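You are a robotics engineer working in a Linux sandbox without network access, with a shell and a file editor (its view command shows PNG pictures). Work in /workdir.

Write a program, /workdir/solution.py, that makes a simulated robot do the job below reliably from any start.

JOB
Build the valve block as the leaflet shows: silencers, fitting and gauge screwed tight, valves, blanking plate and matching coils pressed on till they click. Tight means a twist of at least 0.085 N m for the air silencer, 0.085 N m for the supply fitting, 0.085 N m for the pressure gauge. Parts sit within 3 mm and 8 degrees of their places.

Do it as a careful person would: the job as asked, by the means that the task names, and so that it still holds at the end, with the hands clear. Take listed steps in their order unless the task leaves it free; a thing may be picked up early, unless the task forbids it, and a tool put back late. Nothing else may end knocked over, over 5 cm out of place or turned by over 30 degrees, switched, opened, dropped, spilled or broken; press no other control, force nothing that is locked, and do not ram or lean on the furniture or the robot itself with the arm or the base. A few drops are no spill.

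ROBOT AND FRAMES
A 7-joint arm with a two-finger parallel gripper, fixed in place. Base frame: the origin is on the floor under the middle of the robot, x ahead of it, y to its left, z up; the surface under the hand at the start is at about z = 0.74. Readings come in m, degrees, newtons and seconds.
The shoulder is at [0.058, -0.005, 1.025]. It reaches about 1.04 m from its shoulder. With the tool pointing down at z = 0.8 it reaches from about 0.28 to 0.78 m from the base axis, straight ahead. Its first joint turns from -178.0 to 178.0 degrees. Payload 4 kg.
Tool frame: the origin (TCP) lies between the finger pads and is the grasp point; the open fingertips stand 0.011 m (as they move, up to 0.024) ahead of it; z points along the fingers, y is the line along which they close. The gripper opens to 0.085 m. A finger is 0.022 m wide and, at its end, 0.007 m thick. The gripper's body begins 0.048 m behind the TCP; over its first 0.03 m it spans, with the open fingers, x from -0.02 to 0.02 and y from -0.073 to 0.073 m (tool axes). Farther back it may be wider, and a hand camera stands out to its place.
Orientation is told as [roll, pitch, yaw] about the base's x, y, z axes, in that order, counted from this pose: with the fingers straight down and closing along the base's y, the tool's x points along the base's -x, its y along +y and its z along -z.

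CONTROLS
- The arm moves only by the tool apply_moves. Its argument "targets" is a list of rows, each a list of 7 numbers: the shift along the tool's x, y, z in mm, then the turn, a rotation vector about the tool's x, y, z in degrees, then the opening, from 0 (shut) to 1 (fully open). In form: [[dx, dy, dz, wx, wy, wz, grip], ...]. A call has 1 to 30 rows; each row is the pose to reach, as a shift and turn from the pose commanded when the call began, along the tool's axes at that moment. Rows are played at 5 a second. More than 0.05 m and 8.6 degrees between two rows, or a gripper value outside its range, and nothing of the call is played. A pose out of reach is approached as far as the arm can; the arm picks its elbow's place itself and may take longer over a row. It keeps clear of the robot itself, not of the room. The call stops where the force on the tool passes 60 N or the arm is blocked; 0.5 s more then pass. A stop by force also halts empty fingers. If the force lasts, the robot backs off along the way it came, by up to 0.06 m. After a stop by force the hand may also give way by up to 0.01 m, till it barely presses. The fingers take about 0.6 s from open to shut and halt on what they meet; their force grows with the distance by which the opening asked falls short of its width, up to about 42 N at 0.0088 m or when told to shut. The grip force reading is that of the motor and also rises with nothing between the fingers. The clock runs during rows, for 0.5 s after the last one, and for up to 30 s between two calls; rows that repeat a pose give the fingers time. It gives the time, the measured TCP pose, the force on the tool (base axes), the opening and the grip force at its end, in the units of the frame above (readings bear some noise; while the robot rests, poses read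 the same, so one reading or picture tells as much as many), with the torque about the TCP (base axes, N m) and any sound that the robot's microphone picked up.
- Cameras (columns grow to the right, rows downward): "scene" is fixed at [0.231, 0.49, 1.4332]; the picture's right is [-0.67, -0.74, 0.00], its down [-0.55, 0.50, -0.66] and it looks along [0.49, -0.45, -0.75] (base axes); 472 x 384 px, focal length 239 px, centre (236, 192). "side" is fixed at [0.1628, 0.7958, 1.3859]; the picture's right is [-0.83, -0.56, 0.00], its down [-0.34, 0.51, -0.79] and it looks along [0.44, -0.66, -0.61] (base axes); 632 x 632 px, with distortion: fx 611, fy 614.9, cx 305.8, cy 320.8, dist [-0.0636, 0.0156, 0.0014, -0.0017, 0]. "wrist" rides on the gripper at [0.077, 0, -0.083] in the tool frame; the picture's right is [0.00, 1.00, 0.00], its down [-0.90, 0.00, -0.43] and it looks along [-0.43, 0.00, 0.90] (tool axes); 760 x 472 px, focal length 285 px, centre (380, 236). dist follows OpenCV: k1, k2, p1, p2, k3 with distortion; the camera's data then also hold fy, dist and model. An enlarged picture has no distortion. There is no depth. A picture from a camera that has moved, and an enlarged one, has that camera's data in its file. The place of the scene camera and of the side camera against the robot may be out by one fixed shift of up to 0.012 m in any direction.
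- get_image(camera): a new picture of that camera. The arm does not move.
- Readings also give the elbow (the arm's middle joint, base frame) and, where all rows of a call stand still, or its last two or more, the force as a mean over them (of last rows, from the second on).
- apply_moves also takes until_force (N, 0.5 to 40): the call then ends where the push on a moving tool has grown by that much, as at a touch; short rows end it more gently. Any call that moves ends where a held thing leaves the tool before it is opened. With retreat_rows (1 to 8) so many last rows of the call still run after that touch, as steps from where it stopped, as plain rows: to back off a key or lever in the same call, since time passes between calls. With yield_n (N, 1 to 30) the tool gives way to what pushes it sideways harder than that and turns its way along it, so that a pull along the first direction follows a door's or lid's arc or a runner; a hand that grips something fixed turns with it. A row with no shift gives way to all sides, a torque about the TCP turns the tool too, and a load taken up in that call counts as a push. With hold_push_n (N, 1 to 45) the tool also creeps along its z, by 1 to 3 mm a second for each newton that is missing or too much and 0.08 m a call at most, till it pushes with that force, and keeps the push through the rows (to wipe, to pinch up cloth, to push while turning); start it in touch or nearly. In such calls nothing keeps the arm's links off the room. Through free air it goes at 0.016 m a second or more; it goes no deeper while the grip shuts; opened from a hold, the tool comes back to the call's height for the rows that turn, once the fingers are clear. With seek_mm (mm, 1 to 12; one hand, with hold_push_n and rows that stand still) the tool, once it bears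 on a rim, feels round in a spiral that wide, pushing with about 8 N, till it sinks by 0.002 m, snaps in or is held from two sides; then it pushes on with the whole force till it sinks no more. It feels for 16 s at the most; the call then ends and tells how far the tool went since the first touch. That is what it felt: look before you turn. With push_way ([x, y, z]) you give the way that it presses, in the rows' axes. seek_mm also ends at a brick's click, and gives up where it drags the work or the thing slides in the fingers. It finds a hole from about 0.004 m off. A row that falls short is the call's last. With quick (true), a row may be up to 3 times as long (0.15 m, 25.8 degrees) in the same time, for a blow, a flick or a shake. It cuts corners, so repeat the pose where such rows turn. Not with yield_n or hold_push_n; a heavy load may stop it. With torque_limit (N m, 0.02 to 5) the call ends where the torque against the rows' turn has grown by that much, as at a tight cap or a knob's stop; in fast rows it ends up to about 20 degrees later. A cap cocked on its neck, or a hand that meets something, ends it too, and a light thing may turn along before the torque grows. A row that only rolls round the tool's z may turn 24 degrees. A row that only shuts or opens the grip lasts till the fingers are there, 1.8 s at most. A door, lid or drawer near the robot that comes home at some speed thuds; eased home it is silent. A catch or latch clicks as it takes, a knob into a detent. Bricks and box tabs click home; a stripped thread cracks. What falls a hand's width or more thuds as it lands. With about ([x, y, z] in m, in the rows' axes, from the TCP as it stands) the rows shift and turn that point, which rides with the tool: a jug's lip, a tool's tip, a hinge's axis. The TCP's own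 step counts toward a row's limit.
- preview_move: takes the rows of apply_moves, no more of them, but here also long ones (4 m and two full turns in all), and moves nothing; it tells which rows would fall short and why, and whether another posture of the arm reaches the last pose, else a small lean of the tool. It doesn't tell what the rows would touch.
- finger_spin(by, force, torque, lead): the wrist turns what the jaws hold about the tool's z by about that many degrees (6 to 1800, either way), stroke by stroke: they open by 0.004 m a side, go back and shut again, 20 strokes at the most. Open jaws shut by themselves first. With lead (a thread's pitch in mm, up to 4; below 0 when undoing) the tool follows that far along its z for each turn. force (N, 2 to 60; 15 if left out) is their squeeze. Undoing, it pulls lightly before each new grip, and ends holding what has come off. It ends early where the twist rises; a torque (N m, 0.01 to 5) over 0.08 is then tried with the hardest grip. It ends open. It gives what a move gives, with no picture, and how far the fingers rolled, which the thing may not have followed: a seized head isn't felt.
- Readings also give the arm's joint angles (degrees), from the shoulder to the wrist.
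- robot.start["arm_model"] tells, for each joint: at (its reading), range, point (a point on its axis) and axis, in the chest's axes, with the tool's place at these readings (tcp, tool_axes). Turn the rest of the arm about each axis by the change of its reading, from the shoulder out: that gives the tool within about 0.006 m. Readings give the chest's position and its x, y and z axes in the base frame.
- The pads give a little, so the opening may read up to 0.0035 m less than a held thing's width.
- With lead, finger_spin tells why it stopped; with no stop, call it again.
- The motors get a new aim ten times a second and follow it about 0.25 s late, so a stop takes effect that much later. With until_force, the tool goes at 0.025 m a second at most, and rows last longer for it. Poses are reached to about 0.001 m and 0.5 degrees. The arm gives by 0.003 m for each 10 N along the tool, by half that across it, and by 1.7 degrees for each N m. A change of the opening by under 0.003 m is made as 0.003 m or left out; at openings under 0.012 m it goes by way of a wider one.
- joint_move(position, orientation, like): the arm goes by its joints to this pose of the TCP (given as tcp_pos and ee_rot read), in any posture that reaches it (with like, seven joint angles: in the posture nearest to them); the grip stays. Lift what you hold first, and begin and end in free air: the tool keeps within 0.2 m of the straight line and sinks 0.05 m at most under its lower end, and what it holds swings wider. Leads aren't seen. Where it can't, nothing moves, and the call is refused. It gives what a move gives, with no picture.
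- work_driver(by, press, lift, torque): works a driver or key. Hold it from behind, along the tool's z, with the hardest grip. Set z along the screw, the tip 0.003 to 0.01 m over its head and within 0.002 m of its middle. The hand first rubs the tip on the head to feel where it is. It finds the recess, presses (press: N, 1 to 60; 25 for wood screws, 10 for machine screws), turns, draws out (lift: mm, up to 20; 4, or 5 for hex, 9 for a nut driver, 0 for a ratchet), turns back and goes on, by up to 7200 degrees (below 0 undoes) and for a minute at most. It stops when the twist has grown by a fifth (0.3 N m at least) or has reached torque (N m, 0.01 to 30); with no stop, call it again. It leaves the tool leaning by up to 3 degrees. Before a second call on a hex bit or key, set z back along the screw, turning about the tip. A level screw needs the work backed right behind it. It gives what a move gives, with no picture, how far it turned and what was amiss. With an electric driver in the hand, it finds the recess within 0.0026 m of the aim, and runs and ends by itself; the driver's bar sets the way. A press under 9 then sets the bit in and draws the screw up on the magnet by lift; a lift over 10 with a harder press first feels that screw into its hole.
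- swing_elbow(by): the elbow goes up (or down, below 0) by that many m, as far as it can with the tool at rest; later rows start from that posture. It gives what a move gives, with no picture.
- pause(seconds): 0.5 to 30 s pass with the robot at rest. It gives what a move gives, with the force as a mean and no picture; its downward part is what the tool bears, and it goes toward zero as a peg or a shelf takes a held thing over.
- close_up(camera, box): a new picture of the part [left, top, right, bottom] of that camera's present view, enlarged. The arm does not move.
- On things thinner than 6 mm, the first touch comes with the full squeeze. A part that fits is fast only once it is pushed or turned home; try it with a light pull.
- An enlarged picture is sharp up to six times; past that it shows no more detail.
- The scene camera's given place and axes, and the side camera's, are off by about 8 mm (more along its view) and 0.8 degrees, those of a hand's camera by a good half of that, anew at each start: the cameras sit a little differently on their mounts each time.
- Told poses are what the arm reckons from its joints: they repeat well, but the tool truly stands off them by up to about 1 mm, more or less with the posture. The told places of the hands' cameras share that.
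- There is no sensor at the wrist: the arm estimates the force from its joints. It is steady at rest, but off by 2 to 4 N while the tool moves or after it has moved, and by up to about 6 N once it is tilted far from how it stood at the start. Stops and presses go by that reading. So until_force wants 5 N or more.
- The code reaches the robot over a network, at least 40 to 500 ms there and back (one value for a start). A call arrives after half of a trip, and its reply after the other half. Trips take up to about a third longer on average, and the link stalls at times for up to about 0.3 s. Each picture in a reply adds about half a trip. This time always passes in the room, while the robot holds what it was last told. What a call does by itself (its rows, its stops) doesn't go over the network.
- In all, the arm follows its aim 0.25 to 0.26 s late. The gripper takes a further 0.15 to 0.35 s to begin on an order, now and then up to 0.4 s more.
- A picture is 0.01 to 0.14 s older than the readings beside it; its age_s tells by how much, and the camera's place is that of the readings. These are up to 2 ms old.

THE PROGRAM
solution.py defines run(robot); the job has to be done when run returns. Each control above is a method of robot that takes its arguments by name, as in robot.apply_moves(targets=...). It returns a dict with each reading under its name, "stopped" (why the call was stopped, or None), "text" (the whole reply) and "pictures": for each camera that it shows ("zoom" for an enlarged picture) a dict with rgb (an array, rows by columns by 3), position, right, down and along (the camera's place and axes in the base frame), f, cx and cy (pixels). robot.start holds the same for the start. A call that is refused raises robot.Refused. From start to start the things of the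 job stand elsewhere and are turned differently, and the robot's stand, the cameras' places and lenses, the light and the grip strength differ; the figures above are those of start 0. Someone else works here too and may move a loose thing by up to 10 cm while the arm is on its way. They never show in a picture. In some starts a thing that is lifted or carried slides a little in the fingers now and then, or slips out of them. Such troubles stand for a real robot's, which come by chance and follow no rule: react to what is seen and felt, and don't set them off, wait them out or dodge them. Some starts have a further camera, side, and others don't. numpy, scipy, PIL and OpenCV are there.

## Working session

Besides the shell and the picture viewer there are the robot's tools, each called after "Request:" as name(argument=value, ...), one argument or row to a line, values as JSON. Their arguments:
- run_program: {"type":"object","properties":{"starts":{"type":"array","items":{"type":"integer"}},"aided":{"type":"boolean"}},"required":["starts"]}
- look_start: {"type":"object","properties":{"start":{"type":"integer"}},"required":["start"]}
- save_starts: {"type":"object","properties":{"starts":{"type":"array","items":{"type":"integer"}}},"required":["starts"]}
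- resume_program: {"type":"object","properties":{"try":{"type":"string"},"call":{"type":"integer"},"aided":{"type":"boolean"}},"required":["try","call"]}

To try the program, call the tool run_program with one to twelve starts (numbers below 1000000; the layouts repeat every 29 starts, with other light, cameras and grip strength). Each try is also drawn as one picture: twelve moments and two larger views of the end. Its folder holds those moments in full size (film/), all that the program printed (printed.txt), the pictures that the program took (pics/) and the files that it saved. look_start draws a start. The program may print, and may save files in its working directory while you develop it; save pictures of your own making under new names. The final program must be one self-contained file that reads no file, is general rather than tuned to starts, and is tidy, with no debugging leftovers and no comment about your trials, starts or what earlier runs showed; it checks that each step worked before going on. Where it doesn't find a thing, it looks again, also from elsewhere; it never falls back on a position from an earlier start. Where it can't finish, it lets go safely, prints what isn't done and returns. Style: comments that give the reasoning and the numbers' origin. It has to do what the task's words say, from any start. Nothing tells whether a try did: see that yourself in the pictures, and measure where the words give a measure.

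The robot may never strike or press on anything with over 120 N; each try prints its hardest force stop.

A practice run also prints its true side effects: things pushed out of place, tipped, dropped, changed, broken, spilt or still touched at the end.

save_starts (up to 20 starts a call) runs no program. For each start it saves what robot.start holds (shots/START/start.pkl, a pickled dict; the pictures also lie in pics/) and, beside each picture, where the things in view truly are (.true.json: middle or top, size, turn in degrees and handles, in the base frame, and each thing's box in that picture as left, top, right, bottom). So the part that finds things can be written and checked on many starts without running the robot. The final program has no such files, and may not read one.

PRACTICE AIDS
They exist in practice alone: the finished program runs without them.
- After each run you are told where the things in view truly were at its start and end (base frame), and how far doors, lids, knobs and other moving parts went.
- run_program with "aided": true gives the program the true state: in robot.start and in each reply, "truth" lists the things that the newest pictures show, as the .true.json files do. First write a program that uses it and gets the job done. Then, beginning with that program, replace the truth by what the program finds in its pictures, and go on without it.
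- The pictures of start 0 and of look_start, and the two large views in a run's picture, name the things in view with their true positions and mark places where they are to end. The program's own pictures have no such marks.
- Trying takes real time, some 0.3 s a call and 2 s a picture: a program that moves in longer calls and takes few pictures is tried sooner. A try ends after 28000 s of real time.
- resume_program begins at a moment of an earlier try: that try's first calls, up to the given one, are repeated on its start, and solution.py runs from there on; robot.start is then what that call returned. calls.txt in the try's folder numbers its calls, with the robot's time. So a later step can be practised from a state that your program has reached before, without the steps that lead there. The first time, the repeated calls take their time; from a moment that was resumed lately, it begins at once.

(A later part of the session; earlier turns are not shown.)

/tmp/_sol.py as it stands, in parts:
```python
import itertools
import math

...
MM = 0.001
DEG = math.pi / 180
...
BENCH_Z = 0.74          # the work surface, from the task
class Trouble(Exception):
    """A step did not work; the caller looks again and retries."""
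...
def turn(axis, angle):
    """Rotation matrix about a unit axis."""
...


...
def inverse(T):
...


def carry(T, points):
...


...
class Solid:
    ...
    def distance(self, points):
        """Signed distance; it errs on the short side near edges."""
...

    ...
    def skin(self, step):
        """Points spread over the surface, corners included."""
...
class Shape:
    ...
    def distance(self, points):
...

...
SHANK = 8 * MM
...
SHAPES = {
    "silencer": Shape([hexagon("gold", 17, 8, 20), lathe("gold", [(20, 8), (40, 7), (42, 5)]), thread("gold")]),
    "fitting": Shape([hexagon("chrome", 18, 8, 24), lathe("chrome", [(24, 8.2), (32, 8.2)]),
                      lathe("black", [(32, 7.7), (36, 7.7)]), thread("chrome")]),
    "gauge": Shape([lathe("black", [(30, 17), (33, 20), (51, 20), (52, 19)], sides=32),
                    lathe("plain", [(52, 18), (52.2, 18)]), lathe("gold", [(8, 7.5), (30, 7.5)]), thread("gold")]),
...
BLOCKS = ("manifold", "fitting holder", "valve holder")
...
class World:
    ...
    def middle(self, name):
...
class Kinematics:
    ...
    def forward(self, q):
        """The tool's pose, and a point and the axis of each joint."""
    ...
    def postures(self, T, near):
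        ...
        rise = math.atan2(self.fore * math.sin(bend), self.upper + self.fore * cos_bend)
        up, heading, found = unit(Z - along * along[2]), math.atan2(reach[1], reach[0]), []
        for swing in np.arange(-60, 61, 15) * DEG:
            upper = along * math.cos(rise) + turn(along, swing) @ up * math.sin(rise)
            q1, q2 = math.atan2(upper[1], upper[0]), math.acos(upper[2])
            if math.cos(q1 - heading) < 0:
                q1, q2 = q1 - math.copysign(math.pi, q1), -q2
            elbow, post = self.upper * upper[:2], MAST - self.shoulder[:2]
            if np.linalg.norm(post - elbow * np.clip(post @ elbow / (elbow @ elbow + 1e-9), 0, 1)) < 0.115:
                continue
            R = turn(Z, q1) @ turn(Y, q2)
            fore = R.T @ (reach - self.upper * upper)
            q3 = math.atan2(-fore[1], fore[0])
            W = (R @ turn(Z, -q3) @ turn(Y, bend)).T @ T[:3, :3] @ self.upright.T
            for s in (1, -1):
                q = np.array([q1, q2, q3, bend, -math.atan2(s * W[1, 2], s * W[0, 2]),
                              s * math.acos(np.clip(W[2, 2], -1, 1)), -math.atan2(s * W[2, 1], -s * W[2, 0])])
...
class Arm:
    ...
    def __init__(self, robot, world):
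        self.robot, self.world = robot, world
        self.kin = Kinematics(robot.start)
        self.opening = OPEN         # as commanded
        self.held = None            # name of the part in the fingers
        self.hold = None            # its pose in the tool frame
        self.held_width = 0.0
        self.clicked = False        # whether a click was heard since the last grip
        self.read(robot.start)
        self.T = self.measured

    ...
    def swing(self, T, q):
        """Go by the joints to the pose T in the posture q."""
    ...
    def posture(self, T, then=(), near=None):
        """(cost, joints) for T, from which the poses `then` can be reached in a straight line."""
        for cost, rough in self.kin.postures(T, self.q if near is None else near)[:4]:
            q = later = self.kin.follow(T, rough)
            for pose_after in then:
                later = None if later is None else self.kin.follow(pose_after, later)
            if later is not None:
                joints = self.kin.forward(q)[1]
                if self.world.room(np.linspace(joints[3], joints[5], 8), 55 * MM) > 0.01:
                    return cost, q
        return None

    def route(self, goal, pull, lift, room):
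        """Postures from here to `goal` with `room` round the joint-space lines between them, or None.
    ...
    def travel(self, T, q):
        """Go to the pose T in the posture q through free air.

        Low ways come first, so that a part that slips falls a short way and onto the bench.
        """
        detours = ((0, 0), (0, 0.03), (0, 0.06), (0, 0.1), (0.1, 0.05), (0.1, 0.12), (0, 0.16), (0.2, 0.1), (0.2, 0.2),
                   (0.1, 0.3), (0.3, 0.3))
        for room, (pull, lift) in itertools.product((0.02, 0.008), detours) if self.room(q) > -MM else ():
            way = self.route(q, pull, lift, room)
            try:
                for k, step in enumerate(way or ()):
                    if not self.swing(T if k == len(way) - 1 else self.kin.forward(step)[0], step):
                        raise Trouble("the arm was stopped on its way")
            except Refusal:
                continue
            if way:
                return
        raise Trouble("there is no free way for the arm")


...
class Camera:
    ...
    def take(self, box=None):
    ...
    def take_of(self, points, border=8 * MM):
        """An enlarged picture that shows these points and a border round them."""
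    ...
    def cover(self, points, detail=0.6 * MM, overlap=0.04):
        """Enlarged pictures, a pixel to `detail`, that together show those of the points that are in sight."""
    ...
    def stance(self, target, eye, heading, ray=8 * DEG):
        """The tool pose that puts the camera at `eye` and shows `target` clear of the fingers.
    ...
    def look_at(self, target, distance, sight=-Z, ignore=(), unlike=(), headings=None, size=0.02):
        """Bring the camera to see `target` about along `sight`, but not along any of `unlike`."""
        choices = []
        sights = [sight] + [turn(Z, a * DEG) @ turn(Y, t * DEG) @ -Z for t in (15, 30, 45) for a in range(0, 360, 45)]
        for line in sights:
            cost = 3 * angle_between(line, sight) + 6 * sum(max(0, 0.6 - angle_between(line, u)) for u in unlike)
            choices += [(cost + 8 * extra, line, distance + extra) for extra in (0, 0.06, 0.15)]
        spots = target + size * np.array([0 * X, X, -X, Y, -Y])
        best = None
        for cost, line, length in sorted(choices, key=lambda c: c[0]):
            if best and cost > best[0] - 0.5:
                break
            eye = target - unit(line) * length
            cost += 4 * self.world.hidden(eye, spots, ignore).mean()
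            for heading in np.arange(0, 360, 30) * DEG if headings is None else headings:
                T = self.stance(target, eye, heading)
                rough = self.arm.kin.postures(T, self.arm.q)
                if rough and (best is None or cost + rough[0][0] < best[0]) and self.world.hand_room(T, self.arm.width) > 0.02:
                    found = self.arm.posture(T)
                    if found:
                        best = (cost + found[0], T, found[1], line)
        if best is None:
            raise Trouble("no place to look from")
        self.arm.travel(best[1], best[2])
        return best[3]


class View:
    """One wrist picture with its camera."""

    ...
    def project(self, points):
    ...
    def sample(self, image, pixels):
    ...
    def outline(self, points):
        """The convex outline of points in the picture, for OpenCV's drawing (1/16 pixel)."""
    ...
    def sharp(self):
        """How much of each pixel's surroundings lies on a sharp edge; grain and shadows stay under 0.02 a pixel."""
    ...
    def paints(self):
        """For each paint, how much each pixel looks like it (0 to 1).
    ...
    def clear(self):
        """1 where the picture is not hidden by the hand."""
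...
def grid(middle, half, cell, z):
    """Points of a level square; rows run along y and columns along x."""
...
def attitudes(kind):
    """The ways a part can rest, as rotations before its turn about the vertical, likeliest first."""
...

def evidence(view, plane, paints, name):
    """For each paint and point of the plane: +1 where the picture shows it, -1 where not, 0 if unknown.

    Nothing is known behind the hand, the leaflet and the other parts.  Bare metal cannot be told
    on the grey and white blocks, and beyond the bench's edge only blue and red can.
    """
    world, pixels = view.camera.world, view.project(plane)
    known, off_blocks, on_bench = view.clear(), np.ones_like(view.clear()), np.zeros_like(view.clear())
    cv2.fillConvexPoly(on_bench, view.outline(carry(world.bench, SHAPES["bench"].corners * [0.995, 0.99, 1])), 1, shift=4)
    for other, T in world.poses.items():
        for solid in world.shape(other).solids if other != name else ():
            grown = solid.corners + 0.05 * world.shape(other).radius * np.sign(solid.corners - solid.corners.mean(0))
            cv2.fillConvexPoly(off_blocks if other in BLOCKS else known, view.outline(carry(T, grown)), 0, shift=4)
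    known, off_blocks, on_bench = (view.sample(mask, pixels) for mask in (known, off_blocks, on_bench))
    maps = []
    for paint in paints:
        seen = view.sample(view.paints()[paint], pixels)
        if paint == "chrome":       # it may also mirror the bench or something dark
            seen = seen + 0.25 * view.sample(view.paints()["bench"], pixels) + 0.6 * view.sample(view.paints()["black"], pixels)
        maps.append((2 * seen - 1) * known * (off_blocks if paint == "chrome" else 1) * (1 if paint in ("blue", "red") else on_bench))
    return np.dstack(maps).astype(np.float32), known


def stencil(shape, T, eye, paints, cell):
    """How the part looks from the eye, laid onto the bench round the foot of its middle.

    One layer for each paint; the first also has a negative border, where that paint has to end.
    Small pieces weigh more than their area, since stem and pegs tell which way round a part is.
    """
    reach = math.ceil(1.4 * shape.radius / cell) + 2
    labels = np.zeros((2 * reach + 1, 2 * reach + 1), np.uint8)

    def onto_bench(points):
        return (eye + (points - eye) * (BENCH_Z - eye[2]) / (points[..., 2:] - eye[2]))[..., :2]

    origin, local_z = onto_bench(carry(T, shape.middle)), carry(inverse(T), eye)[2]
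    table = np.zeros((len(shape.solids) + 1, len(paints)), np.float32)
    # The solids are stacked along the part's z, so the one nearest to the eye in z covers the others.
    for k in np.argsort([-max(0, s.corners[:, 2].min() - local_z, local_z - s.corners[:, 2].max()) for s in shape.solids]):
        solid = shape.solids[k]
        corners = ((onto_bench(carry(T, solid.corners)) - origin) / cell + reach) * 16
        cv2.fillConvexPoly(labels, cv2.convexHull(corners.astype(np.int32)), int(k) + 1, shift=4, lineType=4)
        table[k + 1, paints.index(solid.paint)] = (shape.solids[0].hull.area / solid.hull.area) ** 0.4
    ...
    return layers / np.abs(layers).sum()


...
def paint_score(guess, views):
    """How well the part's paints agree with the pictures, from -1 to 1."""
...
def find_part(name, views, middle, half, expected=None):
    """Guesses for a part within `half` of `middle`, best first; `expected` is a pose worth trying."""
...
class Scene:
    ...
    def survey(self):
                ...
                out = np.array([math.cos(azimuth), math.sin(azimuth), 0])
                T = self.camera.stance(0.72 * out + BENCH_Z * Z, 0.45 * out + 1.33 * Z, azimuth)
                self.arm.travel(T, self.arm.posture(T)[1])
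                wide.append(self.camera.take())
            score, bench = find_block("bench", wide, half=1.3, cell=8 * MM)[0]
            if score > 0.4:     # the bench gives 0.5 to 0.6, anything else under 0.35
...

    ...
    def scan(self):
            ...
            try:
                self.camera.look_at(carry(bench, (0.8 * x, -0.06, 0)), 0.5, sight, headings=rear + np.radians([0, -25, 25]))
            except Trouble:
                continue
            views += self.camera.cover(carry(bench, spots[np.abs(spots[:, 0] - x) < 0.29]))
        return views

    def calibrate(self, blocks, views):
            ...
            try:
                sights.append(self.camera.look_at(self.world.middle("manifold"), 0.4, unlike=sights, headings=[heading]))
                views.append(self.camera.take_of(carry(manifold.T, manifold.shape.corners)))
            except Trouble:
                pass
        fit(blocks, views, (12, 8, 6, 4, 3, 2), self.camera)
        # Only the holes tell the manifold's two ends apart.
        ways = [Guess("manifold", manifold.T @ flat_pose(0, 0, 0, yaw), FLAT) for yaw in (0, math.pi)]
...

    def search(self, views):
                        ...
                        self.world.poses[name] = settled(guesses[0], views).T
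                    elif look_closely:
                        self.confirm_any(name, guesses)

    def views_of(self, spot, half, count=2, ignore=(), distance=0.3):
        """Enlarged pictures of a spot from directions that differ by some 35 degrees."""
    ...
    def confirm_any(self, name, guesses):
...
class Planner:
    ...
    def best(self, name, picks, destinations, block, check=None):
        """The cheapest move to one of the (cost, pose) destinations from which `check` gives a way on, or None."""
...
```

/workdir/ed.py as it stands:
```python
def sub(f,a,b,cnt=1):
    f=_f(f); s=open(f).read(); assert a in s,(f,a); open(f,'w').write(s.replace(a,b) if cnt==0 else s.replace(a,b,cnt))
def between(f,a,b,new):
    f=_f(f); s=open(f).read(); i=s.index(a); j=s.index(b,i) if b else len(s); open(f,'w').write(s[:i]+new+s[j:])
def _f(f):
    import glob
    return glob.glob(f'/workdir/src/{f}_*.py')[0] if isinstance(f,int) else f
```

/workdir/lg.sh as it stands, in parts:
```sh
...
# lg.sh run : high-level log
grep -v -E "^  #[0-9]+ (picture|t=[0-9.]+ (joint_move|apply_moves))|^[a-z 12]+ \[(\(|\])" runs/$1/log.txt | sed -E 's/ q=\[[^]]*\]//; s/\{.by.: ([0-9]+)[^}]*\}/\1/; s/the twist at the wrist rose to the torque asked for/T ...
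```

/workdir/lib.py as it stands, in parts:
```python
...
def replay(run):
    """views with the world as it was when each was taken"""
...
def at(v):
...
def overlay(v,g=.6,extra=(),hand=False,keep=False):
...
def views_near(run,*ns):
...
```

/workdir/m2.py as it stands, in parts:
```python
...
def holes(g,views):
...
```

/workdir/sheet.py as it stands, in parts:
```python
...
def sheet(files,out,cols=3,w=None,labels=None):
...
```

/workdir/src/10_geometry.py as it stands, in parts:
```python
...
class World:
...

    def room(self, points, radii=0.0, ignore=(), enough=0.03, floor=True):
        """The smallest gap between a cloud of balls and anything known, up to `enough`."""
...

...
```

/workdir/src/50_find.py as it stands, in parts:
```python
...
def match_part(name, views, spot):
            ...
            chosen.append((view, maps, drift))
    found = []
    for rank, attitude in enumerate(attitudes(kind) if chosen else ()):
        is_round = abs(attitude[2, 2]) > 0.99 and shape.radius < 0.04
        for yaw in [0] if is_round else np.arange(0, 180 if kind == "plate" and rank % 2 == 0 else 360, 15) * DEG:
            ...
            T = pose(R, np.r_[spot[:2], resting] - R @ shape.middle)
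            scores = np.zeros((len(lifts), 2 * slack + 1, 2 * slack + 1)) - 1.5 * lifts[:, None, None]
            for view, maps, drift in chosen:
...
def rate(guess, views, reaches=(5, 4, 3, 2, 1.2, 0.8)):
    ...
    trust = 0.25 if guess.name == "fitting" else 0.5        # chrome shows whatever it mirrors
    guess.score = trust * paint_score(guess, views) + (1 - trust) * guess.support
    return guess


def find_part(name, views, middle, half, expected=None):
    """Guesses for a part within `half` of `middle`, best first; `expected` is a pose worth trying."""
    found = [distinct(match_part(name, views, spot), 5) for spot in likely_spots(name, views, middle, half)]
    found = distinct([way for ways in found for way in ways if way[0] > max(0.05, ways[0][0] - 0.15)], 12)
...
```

View /workdir/v/a.png

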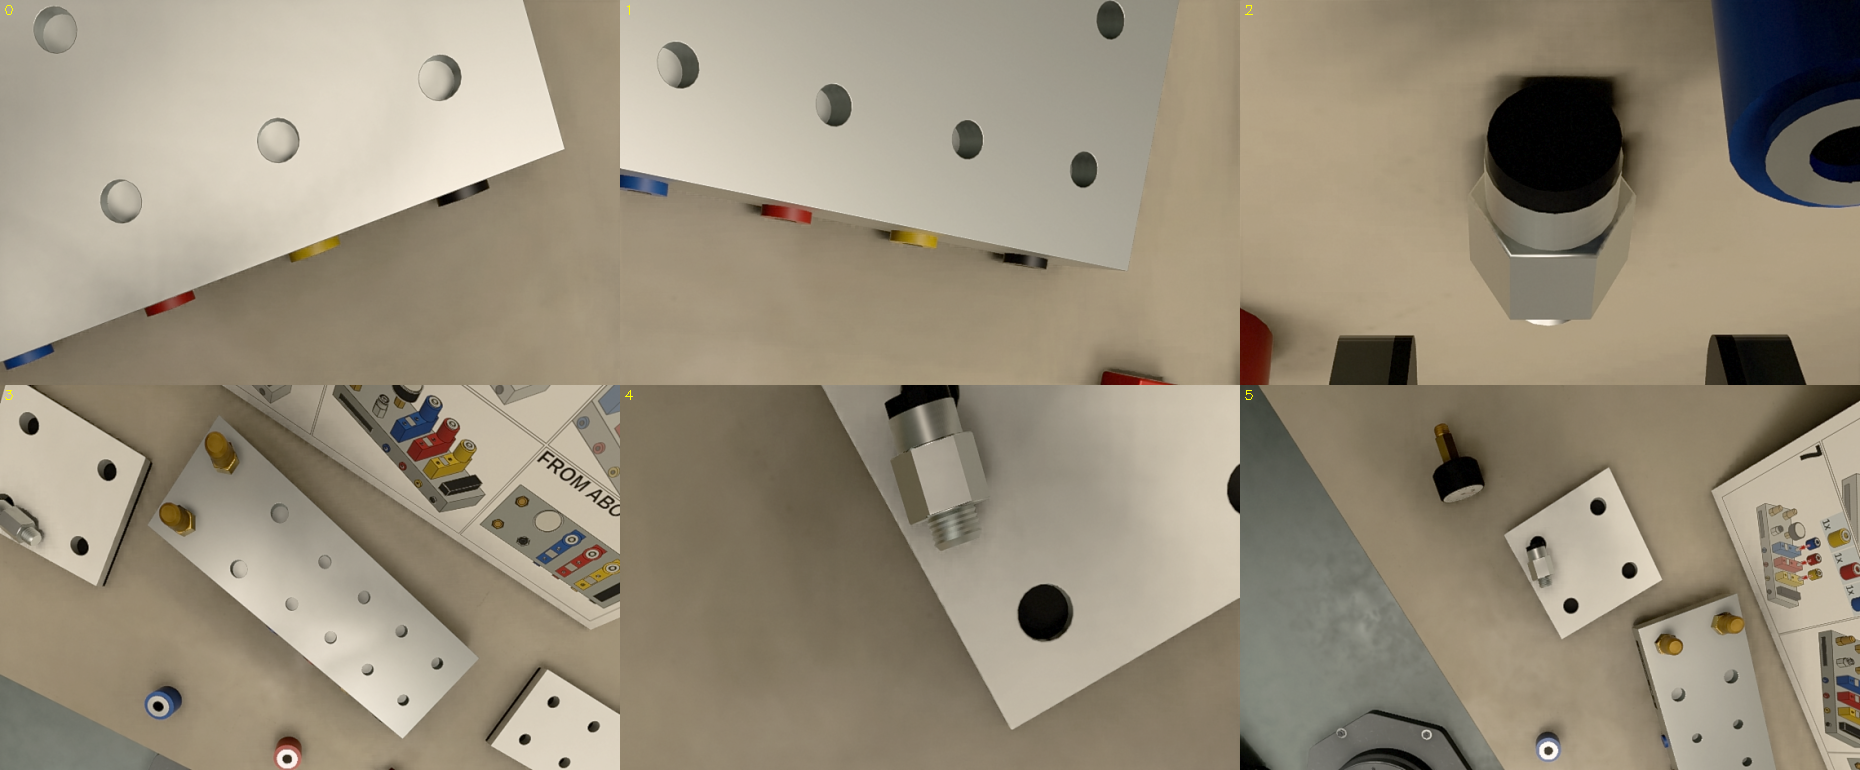

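```bash
cd /workdir && grep -h -E "^pressed" runs/013*/log.txt | awk '{n=($2=="plate")?$2:$3; f=($2=="plate")?$3:$4; h=($2=="plate")?$4:$5; print n,f,h,$NF}' | sort | awk '{k=$1" "$2" "$4; a[k]=a[k]" "$3} END{for(k in a) print k":"a[k]}' | sort; for s in 0 1 2 5 10 14 26; do echo "== $s"; grep -E "^(== move|lowered|felt|hold .* SLID|TROUBLE)" runs/013_start$s/log.txt | grep -B3 -A1 "^felt" | grep -v "^--" | sed -E 's/ +/ /g; s/\[0\.[0-9]+ .*//' | cut -c1-110; done
```

```text
coil 22 True: -0.1 -0.2 -0.2 -0.3 -0.3 -0.4 -0.4 -1.7 0.1 0.1 0.2 0.2 0.2 0.3 0.6
plate 22 False: -1.5
plate 22 True: -0.2 -0.2 0.1 0.2
plate 32 True: -2.5
valve 22 False: 1.0 2.4 3.0 3.7 4.1 4.1 4.2 4.4 4.7 4.7 6.3 6.5 6.8 6.9
valve 22 True: -0.4 0.0 0.1 0.3 0.3
valve 32 True: -4.4 -5.9 -9.1 -9.3 -9.3 0.0 0.0 0.1 0.6
== 0
== 1
== 2
== 5
lowered silencer 2 manifold 4.5
== move fitting -> fitting holder cost 2.2 lean 52 w 20 
lowered fitting fitting holder 9.3
felt 7.4 [ 3.9 -2.7]
hold fitting SLID 0.69 0.79 0.56 [-0.6 0.3 0. ] [-1.8 0.1 1.1] [-0. -5.4 0. ]
lowered fitting fitting holder 9.6
felt 7.5 [ 4.9 -2.5]
hold fitting SLID 0.7 0.85 0.56 [-1.5 1.8 -0. ] [-3.9 0.1 3.1] [ 0. -8.3 -0. ]
lowered fitting fitting holder 9.3
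felt 8.2 [-1. 3.7]
TROUBLE the fitting did not go into its place
hold fitting SLID 0.88 0.94 0.51 [-2.5 -0.4 -0. ] [-4.5 -0. 2.1] [-0. -5.8 0. ]
lowered fitting fitting holder 8.3
felt 1.0 [1.2 0.3]
== move fitting -> manifold cost 0.8 lean 0 w 18 
lowered red valve valve holder 1.0
== move red valve -> manifold cost 0.8 lean 0 w 76 
lowered red valve manifold 7.9
felt 7.5 [-1.3 -4.6]
== move yellow valve -> valve holder cost 2.7 lean 38 w 76 
lowered yellow valve valve holder 0.5
== move yellow valve -> manifold cost 0.8 lean 0 w 76 
lowered yellow valve manifold 7.2
felt 6.6 [-1.3 -2.5]
== move plate -> manifold cost 0.9 lean 0 w 20 
== 10
lowered fitting manifold 3.9
== move gauge -> fitting holder cost 1.1 lean 60 w 40 
lowered gauge fitting holder 5.1
felt -2.9 [ 5.9 -2.2]
== move gauge -> manifold cost 0.6 lean 0 w 40 
lowered gauge manifold 8.5
felt 4.6 
== move blue valve -> valve holder cost 2.9 lean 45 w 76 [ 0.7271 -0.1738 0.7471]
hold blue valve SLID 0.82 0.97 0.97 [-0.9 -0.2 0. ] [-0.3 0.4 4.7] [-0. 4.8 0. ]
lowered blue valve valve holder 7.2
felt -0.6 [-2. -1.7]
== move blue valve -> manifold cost 0.9 lean 0 w 76 
lowered blue valve manifold 8.5
felt 6.4 [-2.1 0.5]
== move red valve -> valve holder cost 2.7 lean 38 w 76 [ 0.7272 -0.1278 0.7471]
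== move yellow valve -> valve holder cost 2.7 lean 45 w 76 [ 0.7272 -0.1278 0.7471]
hold yellow valve SLID 0.72 0.95 0.96 [-0.1 1.7 -0. ] [ 2.8 -0.1 -0.7] [-0. 3.8 0. ]
lowered yellow valve valve holder 5.8
felt -1.7 [-1.6 -5.2]
== move yellow valve -> manifold cost 0.9 lean 0 w 76 [ 0.7341 -0.0103 0.7639]
== 14
== move fitting -> fitting holder cost 2.5 lean 60 w 20 
hold fitting SLID 0.97 0.98 0.53 
lowered fitting fitting holder 11.6
felt 10.4 [-5. 8.4]
lowered fitting fitting holder 10.8
felt 5.9 [-3.2 -4.1]
lowered fitting fitting holder 8.1
felt 2.6 [ 0.8 -3. ]
TROUBLE the fitting was not found
== move fitting -> fitting holder cost 2.9 lean 45 w 20 
hold fitting SLID 0.52 0.98 0.7 [ 1.1 -0.8 0. ] [ 4.1 -0.7 5.9] [ 0. -1.6 -0. ]
lowered fitting fitting holder 7.0
felt -1.5 [ 3.9 -3.1]
== move fitting -> manifold cost 0.8 lean 0 w 18 
lowered gauge fitting holder 1.2
== move gauge -> manifold cost 0.2 lean 0 w 40 
lowered gauge manifold 8.0
felt 3.8 [-6.4 -3.9]
== move blue valve -> valve holder cost 2.7 lean 45 w 76 [ 0.5784 -0.1757 0.7467]
== 26
== move red valve -> valve holder cost 2.6 lean 45 w 76 [ 0.628 -0.0768 0.7471]
hold red valve SLID 0.91 0.98 0.97 [-0.4 0.5 -0. ] 
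lowered red valve valve holder 6.0
felt -1.3 [-2.3 5.7]
== move red valve -> manifold cost 0.8 lean 0 w 76 
lowered yellow valve valve holder 0.4
== move yellow valve -> manifold cost 0.8 lean 0 w 76 
lowered yellow valve manifold 7.3
felt 7.2 [-3.2 -0.3]
== move plate -> manifold cost 1.0 lean 0 w 20 
```

```bash
cd /workdir && for s in 0 5 10 14 26; do echo "== $s"; grep -E "^(== move .*valve -> manifold|pressed .*valve|pressed plate)|hold_push_n.: (22|32|42)" runs/013_start$s/log.txt | sed -E 's/ +/ /g; s/^ #([0-9]+) .* F=(\[[^]]*\]) w=([0-9.]+) gf=([0-9.]+).* q=\[[^]]*\]/   #\1 w=\3 gf=\4/; s/\[0\.[0-9]+ .*//' | cut -c1-150 | head -24; done
```

```text
== 0
== move blue valve -> manifold cost 0.7 lean 0 w 20 
   #387 w=20.0 gf=41.8 heard: snap
pressed blue valve 22 0.0 [-5.1 -1.8 20.5] True
== move red valve -> manifold cost 0.9 lean 0 w 76 
   #442 w=76.0 gf=41.7 
pressed red valve 22 3.0 [-6.2 -1. 20.8] False
   #444 w=76.0 gf=41.5 heard: snap
pressed red valve 32 -4.4 [-8. -3.2 28. ] True
== move yellow valve -> manifold cost 0.9 lean 0 w 76 
   #494 w=76.0 gf=41.5 heard: snap
pressed yellow valve 22 0.1 [-5.7 -3.6 17.2] True
   #526 w=20.0 gf=41.5 heard: snap
pressed plate 22 0.1 [-8.7 -3. 20.7] True
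   #555 w=24.3 gf=41.7 heard: snap
   #580 w=24.0 gf=42.0 heard: snap
   #607 w=24.8 gf=41.4 heard: snap
== 5
== move blue valve -> manifold cost 0.8 lean 0 w 20 
   #343 w=20.1 gf=41.9 
pressed blue valve 22 4.4 [-4.4 -7.1 20.7] False
   #345 w=20.1 gf=42.0 heard: snap
pressed blue valve 32 0.6 [ -6.3 -10.7 32.2] True
== move red valve -> manifold cost 0.8 lean 0 w 76 
   #395 w=75.9 gf=41.7 
pressed red valve 22 6.8 [-3.9 -7.4 21.9] False
   #399 w=75.9 gf=41.3 
pressed red valve 22 4.1 [-3.4 -6.8 20.4] False
   #401 w=75.9 gf=42.1 heard: snap
pressed red valve 32 0.0 [ -7. -10.6 30.3] True
== move yellow valve -> manifold cost 0.8 lean 0 w 76 
   #452 w=75.9 gf=41.4 
pressed yellow valve 22 6.3 [-2.7 -5.7 20.2] False
   #456 w=75.9 gf=42.1 
pressed yellow valve 22 1.0 [-1.4 -0.1 16.3] False
   #482 w=20.1 gf=41.8 
pressed plate 22 -1.5 [-5.3 -5.6 21.4] False
   #484 w=20.1 gf=41.9 heard: snap
pressed plate 32 -2.5 [-8.1 -9.3 32.5] True
   #509 w=24.3 gf=41.9 heard: snap
   #536 w=24.9 gf=41.5 heard: snap
   #562 w=24.3 gf=41.9 heard: snap
== 10
== move blue valve -> manifold cost 0.9 lean 0 w 76 
   #374 w=76.0 gf=36.5 
pressed blue valve 22 6.9 [-6.7 -0.5 20.8] False
   #378 w=76.0 gf=35.3 heard: snap
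pressed blue valve 22 0.3 [-5.5 -0.8 20.7] True
== move red valve -> manifold cost 0.9 lean 0 w 76 
   #430 w=76.0 gf=35.7 
pressed red valve 22 3.7 [-6.7 -0.4 18.2] False
   #432 w=76.0 gf=35.5 heard: snap
pressed red valve 32 -9.3 [-10.9 -0.5 29.9] True
== move yellow valve -> manifold cost 0.9 lean 0 w 76 [ 0.7341 -0.0103 0.7639]
   #486 w=76.0 gf=35.9 
pressed yellow valve 22 4.1 [-7.9 1.1 21. ] False
   #488 w=76.0 gf=35.4 heard: snap
pressed yellow valve 32 -9.3 [-6.8 -0.5 29.3] True
   #539 w=20.2 gf=35.7 heard: snap
pressed plate 22 -0.2 [-8.6 0.4 23.2] True
   #566 w=24.8 gf=35.6 heard: snap
   #593 w=24.8 gf=35.7 heard: snap
   #619 w=24.8 gf=35.4 heard: snap
== 14
== move blue valve -> manifold cost 0.8 lean 0 w 20 
   #508 w=20.0 gf=33.6 
pressed blue valve 22 2.4 [-8. -1.3 20.4] False
   #510 w=20.0 gf=33.6 heard: snap
pressed blue valve 32 -5.9 [-7.9 -0.5 29.5] True
== move red valve -> manifold cost 0.9 lean 0 w 20 [ 0.5841 -0.0103 0.7639]
   #562 w=20.0 gf=33.7 heard: snap
pressed red valve 22 -0.4 [-6. -0.5 21.5] True
== move yellow valve -> manifold cost 0.8 lean 0 w 76 [ 0.5844 -0.0504 0.7639]
   #612 w=76.0 gf=33.7 
pressed yellow valve 22 4.2 [-6.2 -1. 20.7] False
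   #614 w=76.0 gf=33.8 heard: snap
pressed yellow valve 32 -9.1 [-10.4 0.5 28.7] True
   #640 w=20.0 gf=33.7 heard: snap
pressed plate 22 -0.2 [-7.1 0.2 21.8] True
   #667 w=24.8 gf=34.4 heard: snap
   #709 w=24.8 gf=33.1 heard: snap
   #735 w=23.9 gf=33.6 heard: snap
== 26
== move blue valve -> manifold cost 0.7 lean 0 w 20 
   #329 w=20.0 gf=43.7 
pressed blue valve 22 4.7 [-5.3 -0.3 18.6] False
   #331 w=20.0 gf=43.8 heard: snap
pressed blue valve 32 0.1 [-11.7 -2.7 29.8] True
== move red valve -> manifold cost 0.8 lean 0 w 76 
   #381 w=75.9 gf=43.9 
pressed red valve 22 4.7 [-6.6 -0.8 20.6] False
   #383 w=75.9 gf=44.0 heard: snap
pressed red valve 32 0.0 [-11.1 -2.1 29.3] True
== move yellow valve -> manifold cost 0.8 lean 0 w 76 
   #432 w=75.9 gf=44.1 
pressed yellow valve 22 6.5 [-6.1 -1.2 20.2] False
   #436 w=75.9 gf=43.5 heard: snap
pressed yellow valve 22 0.3 [-5.1 -1.6 20.8] True
   #464 w=20.0 gf=43.8 heard: snap
pressed plate 22 0.2 [-6.7 -1.4 20.8] True
   #493 w=24.9 gf=43.5 heard: snap
   #519 w=24.9 gf=44.5 heard: snap
   #545 w=24.9 gf=43.7 heard: snap
```

```bash
cd /workdir && cat > /tmp/e1.py <<'E'
import sys; sys.path.insert(0,'/workdir')
from ed import *
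# ---- 1. refusals
sub(20,"0, 1)) < 0.115:","0, 1)) < 0.15:")
sub(20,'''        self.clicked = False        # whether a click was heard since the last grip
''','''        self.clicked = False        # whether a click was heard since the last grip
        self.refused = []           # postures that the robot would not go to
''')
sub(20,'''            if later is not None:
                joints''','''            if later is not None and all(np.abs(q - other).max() > 10 * DEG for other in self.refused):
                joints''')
between(20,"        for room, (pull, lift) in itertools.product((0.02, 0.008), detours)",None,'''        refusals = 0
        for room, (pull, lift) in itertools.product((0.02, 0.008), detours) if self.room(q) > -MM else ():
            way = self.route(q, pull, lift, room)
            try:
                for step in way or ():
                    if not self.swing(T if step is q else self.kin.forward(step)[0], step):
                        raise Trouble("the arm was stopped on its way")
            except Refusal:
                refusals += step is q
                if refusals == 3:       # it is the posture itself that the robot won't take, not the way to it
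                    self.refused.append(q)
                    raise
                continue
            if way:
                return
        raise Trouble("there is no free way for the arm")
''')
sub(30,'''        self.arm.travel(best[1], best[2])
        return best[3]
''','''        try:
            self.arm.travel(best[1], best[2])
        except Refusal:     # that posture is now ruled out
            return self.look_at(target, distance, sight, ignore, unlike, headings, size)
        return best[3]
''')
sub(60,'''                T = self.camera.stance(0.72 * out + BENCH_Z * Z, 0.45 * out + 1.33 * Z, azimuth)
                self.arm.travel(T, self.arm.posture(T)[1])
                wide.append(self.camera.take())
''','''                T = self.camera.stance(0.74 * out + BENCH_Z * Z, 0.48 * out + 1.33 * Z, azimuth)
                found = self.arm.posture(T)
                with contextlib.suppress(Refusal):
                    if found:
                        self.arm.travel(T, found[1])
                wide.append(self.camera.take())
''')
sub(10,"import itertools\n","import contextlib\nimport itertools\n")
sub(60,'''                    elif look_closely:
                        self.confirm_any(name, guesses)
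''','''                    elif look_closely:
                        with contextlib.suppress(Trouble):      # it is looked for again when its turn comes
                            self.confirm_any(name, guesses)
''')
sub(60,'''            try:
                self.camera.look_at(carry(bench, (0.8 * x, -0.06, 0)), 0.5, sight, headings=rear + np.radians([0, -25, 25]))
            except Trouble:
                continue
            views += self.camera.cover(carry(bench, spots[np.abs(spots[:, 0] - x) < 0.29]))
''','''            with contextlib.suppress(Trouble):
                self.camera.look_at(carry(bench, (0.8 * x, -0.06, 0)), 0.5, sight, headings=rear + np.radians([0, -25, 25]))
                views += self.camera.cover(carry(bench, spots[np.abs(spots[:, 0] - x) < 0.29]))
''')
sub(60,'''            try:
                sights.append(self.camera.look_at(self.world.middle("manifold"), 0.4, unlike=sights, headings=[heading]))
                views.append(self.camera.take_of(carry(manifold.T, manifold.shape.corners)))
            except Trouble:
                pass
''','''            with contextlib.suppress(Trouble):
                sights.append(self.camera.look_at(self.world.middle("manifold"), 0.4, unlike=sights, headings=[heading]))
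                views.append(self.camera.take_of(carry(manifold.T, manifold.shape.corners)))
''')
# ---- 2. chrome on blocks
between(50,"def evidence(","def stencil(",'''def plain_tops(view):
    """1 where the picture should show the bare top of a block, clear of its edges and holes."""
    mask, poses = np.zeros(view.rgb.shape[:2], np.float32), view.camera.world.poses
    ring = np.array([turn(Z, a * DEG) @ X for a in range(0, 360, 30)])
    for block in BLOCKS:
        shape = SHAPES[block]
        face = shape.corners[shape.corners[:, 2] > 0]
        cv2.fillConvexPoly(mask, view.outline(carry(poses[block], face - 3 * MM * np.sign(face) * [1, 1, 0])), 1, shift=4)
        for hole in shape.holes:
            cv2.fillConvexPoly(mask, view.outline(carry(poses[block], hole[:3] + (hole[3] + 2.5 * MM) * ring)), 0, shift=4)
    return mask


def evidence(view, plane, paints, name):
    """For each paint and point of the plane: +1 where the picture shows it, -1 where not, 0 if unknown.

    Nothing is known behind the hand, the leaflet and the other parts, and beyond the bench's edge only
    blue and red can be told.  On the grey and white blocks the chrome fitting shows only by its edges.
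    """
    world, pixels = view.camera.world, view.project(plane)
    known, off_blocks, on_bench = view.clear(), np.ones_like(view.clear()), np.zeros_like(view.clear())
    cv2.fillConvexPoly(on_bench, view.outline(carry(world.bench, SHAPES["bench"].corners * [0.995, 0.99, 1])), 1, shift=4)
    for other, T in world.poses.items():
        for solid in world.shape(other).solids if other != name else ():
            grown = solid.corners + 0.05 * world.shape(other).radius * np.sign(solid.corners - solid.corners.mean(0))
            cv2.fillConvexPoly(off_blocks if other in BLOCKS else known, view.outline(carry(T, grown)), 0, shift=4)
    known, off_blocks, on_bench = (view.sample(mask, pixels) for mask in (known, off_blocks, on_bench))
    tops = view.sample(plain_tops(view), pixels) * known if name == "fitting" and off_blocks.min() < 1 else 0 * known
    maps = []
    for paint in paints:
        seen = view.sample(view.paints()[paint], pixels)
        weight = known * (1 if paint in ("blue", "red") else on_bench)
        if paint == "chrome":       # it may also mirror the bench or something dark
            seen = seen + 0.25 * view.sample(view.paints()["bench"], pixels) + 0.6 * view.sample(view.paints()["black"], pixels)
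            spread = 2 * MM / (plane[0, 1, 0] - plane[0, 0, 0])
            edges = cv2.GaussianBlur(view.sample(view.sharp(), pixels) * tops, (0, 0), spread)
            seen = np.where(tops > 0, np.minimum(1, 6 * edges), seen)
        if paint == "chrome" or name == "fitting":
            weight = weight * np.maximum(off_blocks, tops)
        maps.append((2 * seen - 1) * weight)
    return np.dstack(maps).astype(np.float32), known


''')
E
python3 /tmp/e1.py && cat > /tmp/t.py <<'E'
from lib import *
import lib
V=views_near('013_start2',244,246); v=at(V[0]); w=v.camera.world
spot=w.middle('fitting'); print(spot)
t=time.time(); G=find_part('fitting',V,spot,0.15); print(time.time()-t)
pl=grid(spot,0.15,1*MM,BENCH_Z+15*MM)
ims=[]
for u in V:
    m,k=evidence(u,pl,['chrome','black'],'fitting'); ims.append(np.dstack([m[...,0],m[...,0],m[...,1]])*127+128)
sheet([overlay(V[0],extra=G[:1]),overlay(V[1],extra=G[:1])]+[i.astype(np.uint8) for i in ims],'v/a.png',4,480)
# the scan
w,a,c,V=replay('013_start2'); S=[v for v in V if 250<v.rec['n']<280 and v.f<900]; at(S[0]); print(len(S))
t=time.time(); G=find_part('fitting',S,w.bench[:2,3],0.6); print(time.time()-t)
S=[v for v in V if 177<v.rec['n']<204]; at(S[0]); w.poses.pop('fitting'); G=find_part('fitting',S,w.bench[:2,3],0.6)
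E
cp /tmp/t.py t.py; python3 t.py
```

```text
[0.5898 0.2519 0.758 ]
fitting [(0.42, 0.46, [0.6, 0.277, 0.755], 159), (0.41, 0.45, [0.604, 0.268, 0.755], 147), (0.37, 0.44, [0.604, 0.271, 0.783], 89)]
0.8306379318237305
21
fitting [(0.46, 0.47, [0.604, 0.268, 0.754], 148), (0.44, 0.45, [0.603, 0.269, 0.762], 119), (0.4, 0.43, [0.599, 0.27, 0.752], 139)]
5.381451368331909
fitting [(0.61, 0.73, [0.538, 0.075, 0.748], 92), (0.61, 0.72, [0.538, 0.075, 0.748], 92), (0.59, 0.68, [0.537, 0.076, 0.748], 90)]
```

View /workdir/v/a.png

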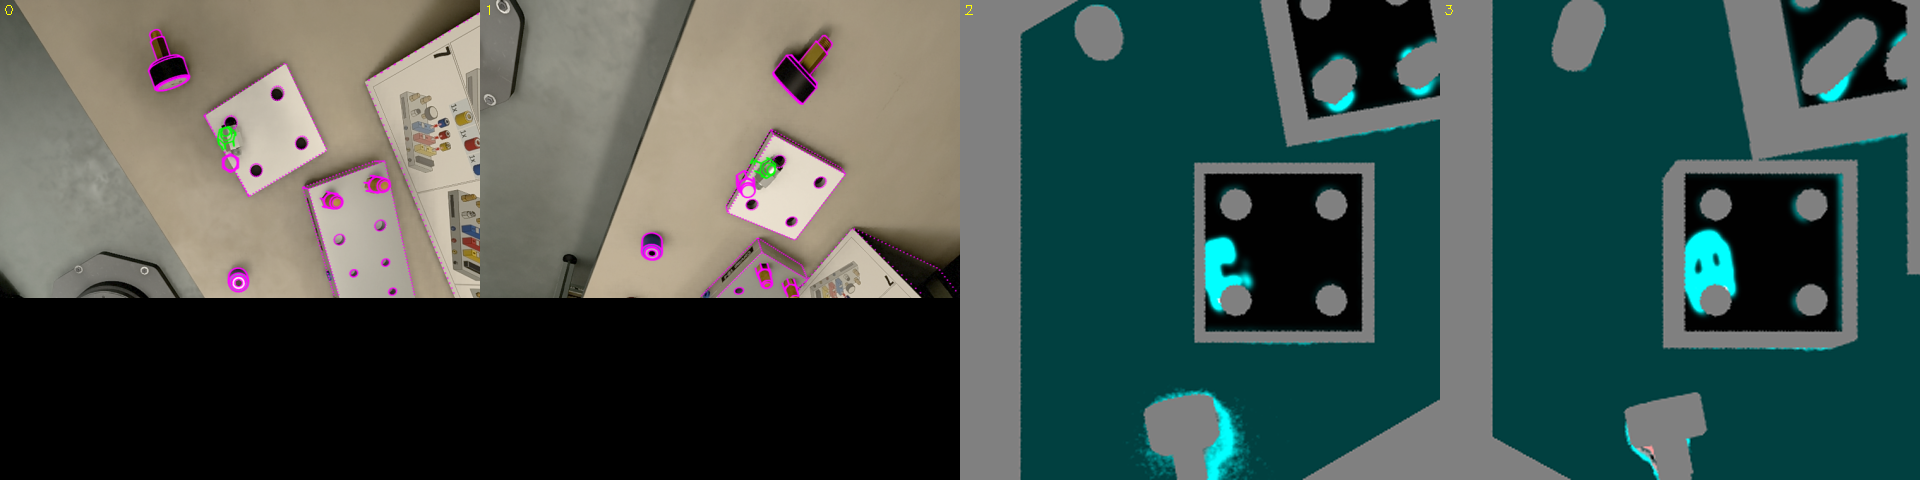

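```bash
cd /workdir && cat > /tmp/e2.py <<'E'
import sys; sys.path.insert(0,'/workdir')
from ed import *
sub(10,'''    def room(self, points, radii=0.0''','''    def ground(self, points):
        """The height above the bench of the block that lies under each point, if any."""
        height = np.zeros(points.shape[:-1])
        for block in BLOCKS:
            size = SHAPES[block].corners.max(0)
            height[(np.abs(carry(inverse(self.poses[block]), points)[..., :2]) < size[:2]).all(-1)] = size[2]
        return height

    def room(self, points, radii=0.0''')
sub(50,'''    found = []
    for rank, attitude in enumerate(attitudes(kind) if chosen else ()):
''','''    found, ground = [], views[0].camera.world.ground(grid(spot, slack * cell, cell, 0))
    for rank, attitude in enumerate(attitudes(kind) if chosen else ()):
        # Over a block the part lies on its top or stands in a hole; low places are likelier than high ones.
        sunk = ground - (SHANK if attitude[2, 2] > 0.99 else 0) - lifts[:, None, None]
        prior = -1.5 * np.abs(sunk) - 30 * np.maximum(0, sunk - 2 * MM)
''')
sub(50,"scores = np.zeros((len(lifts), 2 * slack + 1, 2 * slack + 1)) - 1.5 * lifts[:, None, None]","scores = prior.copy()")
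sub(50,'''    guess.score = trust * paint_score(guess, views) + (1 - trust) * guess.support
''','''    guess.score = trust * paint_score(guess, views) + (1 - trust) * guess.support
    if views:       # no part lies inside a block, but for its thread or pegs
        body = carry(guess.T, guess.shape.skin[guess.shape.skin[:, 2] > SHANK - MM])
        poses = views[0].camera.world.poses
        depth = -min(SHAPES[block].distance(carry(inverse(poses[block]), body)).min() for block in BLOCKS)
        guess.score -= 40 * max(0, depth - 3 * MM)
''')
E
python3 /tmp/e2.py && python3 t.py
```

```text
[0.5898 0.2519 0.758 ]
fitting [(0.42, 0.46, [0.6, 0.269, 0.766], 92), (0.42, 0.46, [0.6, 0.27, 0.765], 93), (0.37, 0.44, [0.604, 0.271, 0.783], 89)]
1.0169956684112549
21
fitting [(0.7, 0.82, [0.604, 0.273, 0.764], 90), (0.45, 0.48, [0.603, 0.269, 0.771], 92), (0.43, 0.49, [0.6, 0.27, 0.764], 94)]
5.841334581375122
fitting [(0.61, 0.73, [0.538, 0.075, 0.748], 92), (0.61, 0.72, [0.538, 0.075, 0.748], 92), (0.59, 0.68, [0.537, 0.076, 0.748], 90)]
```

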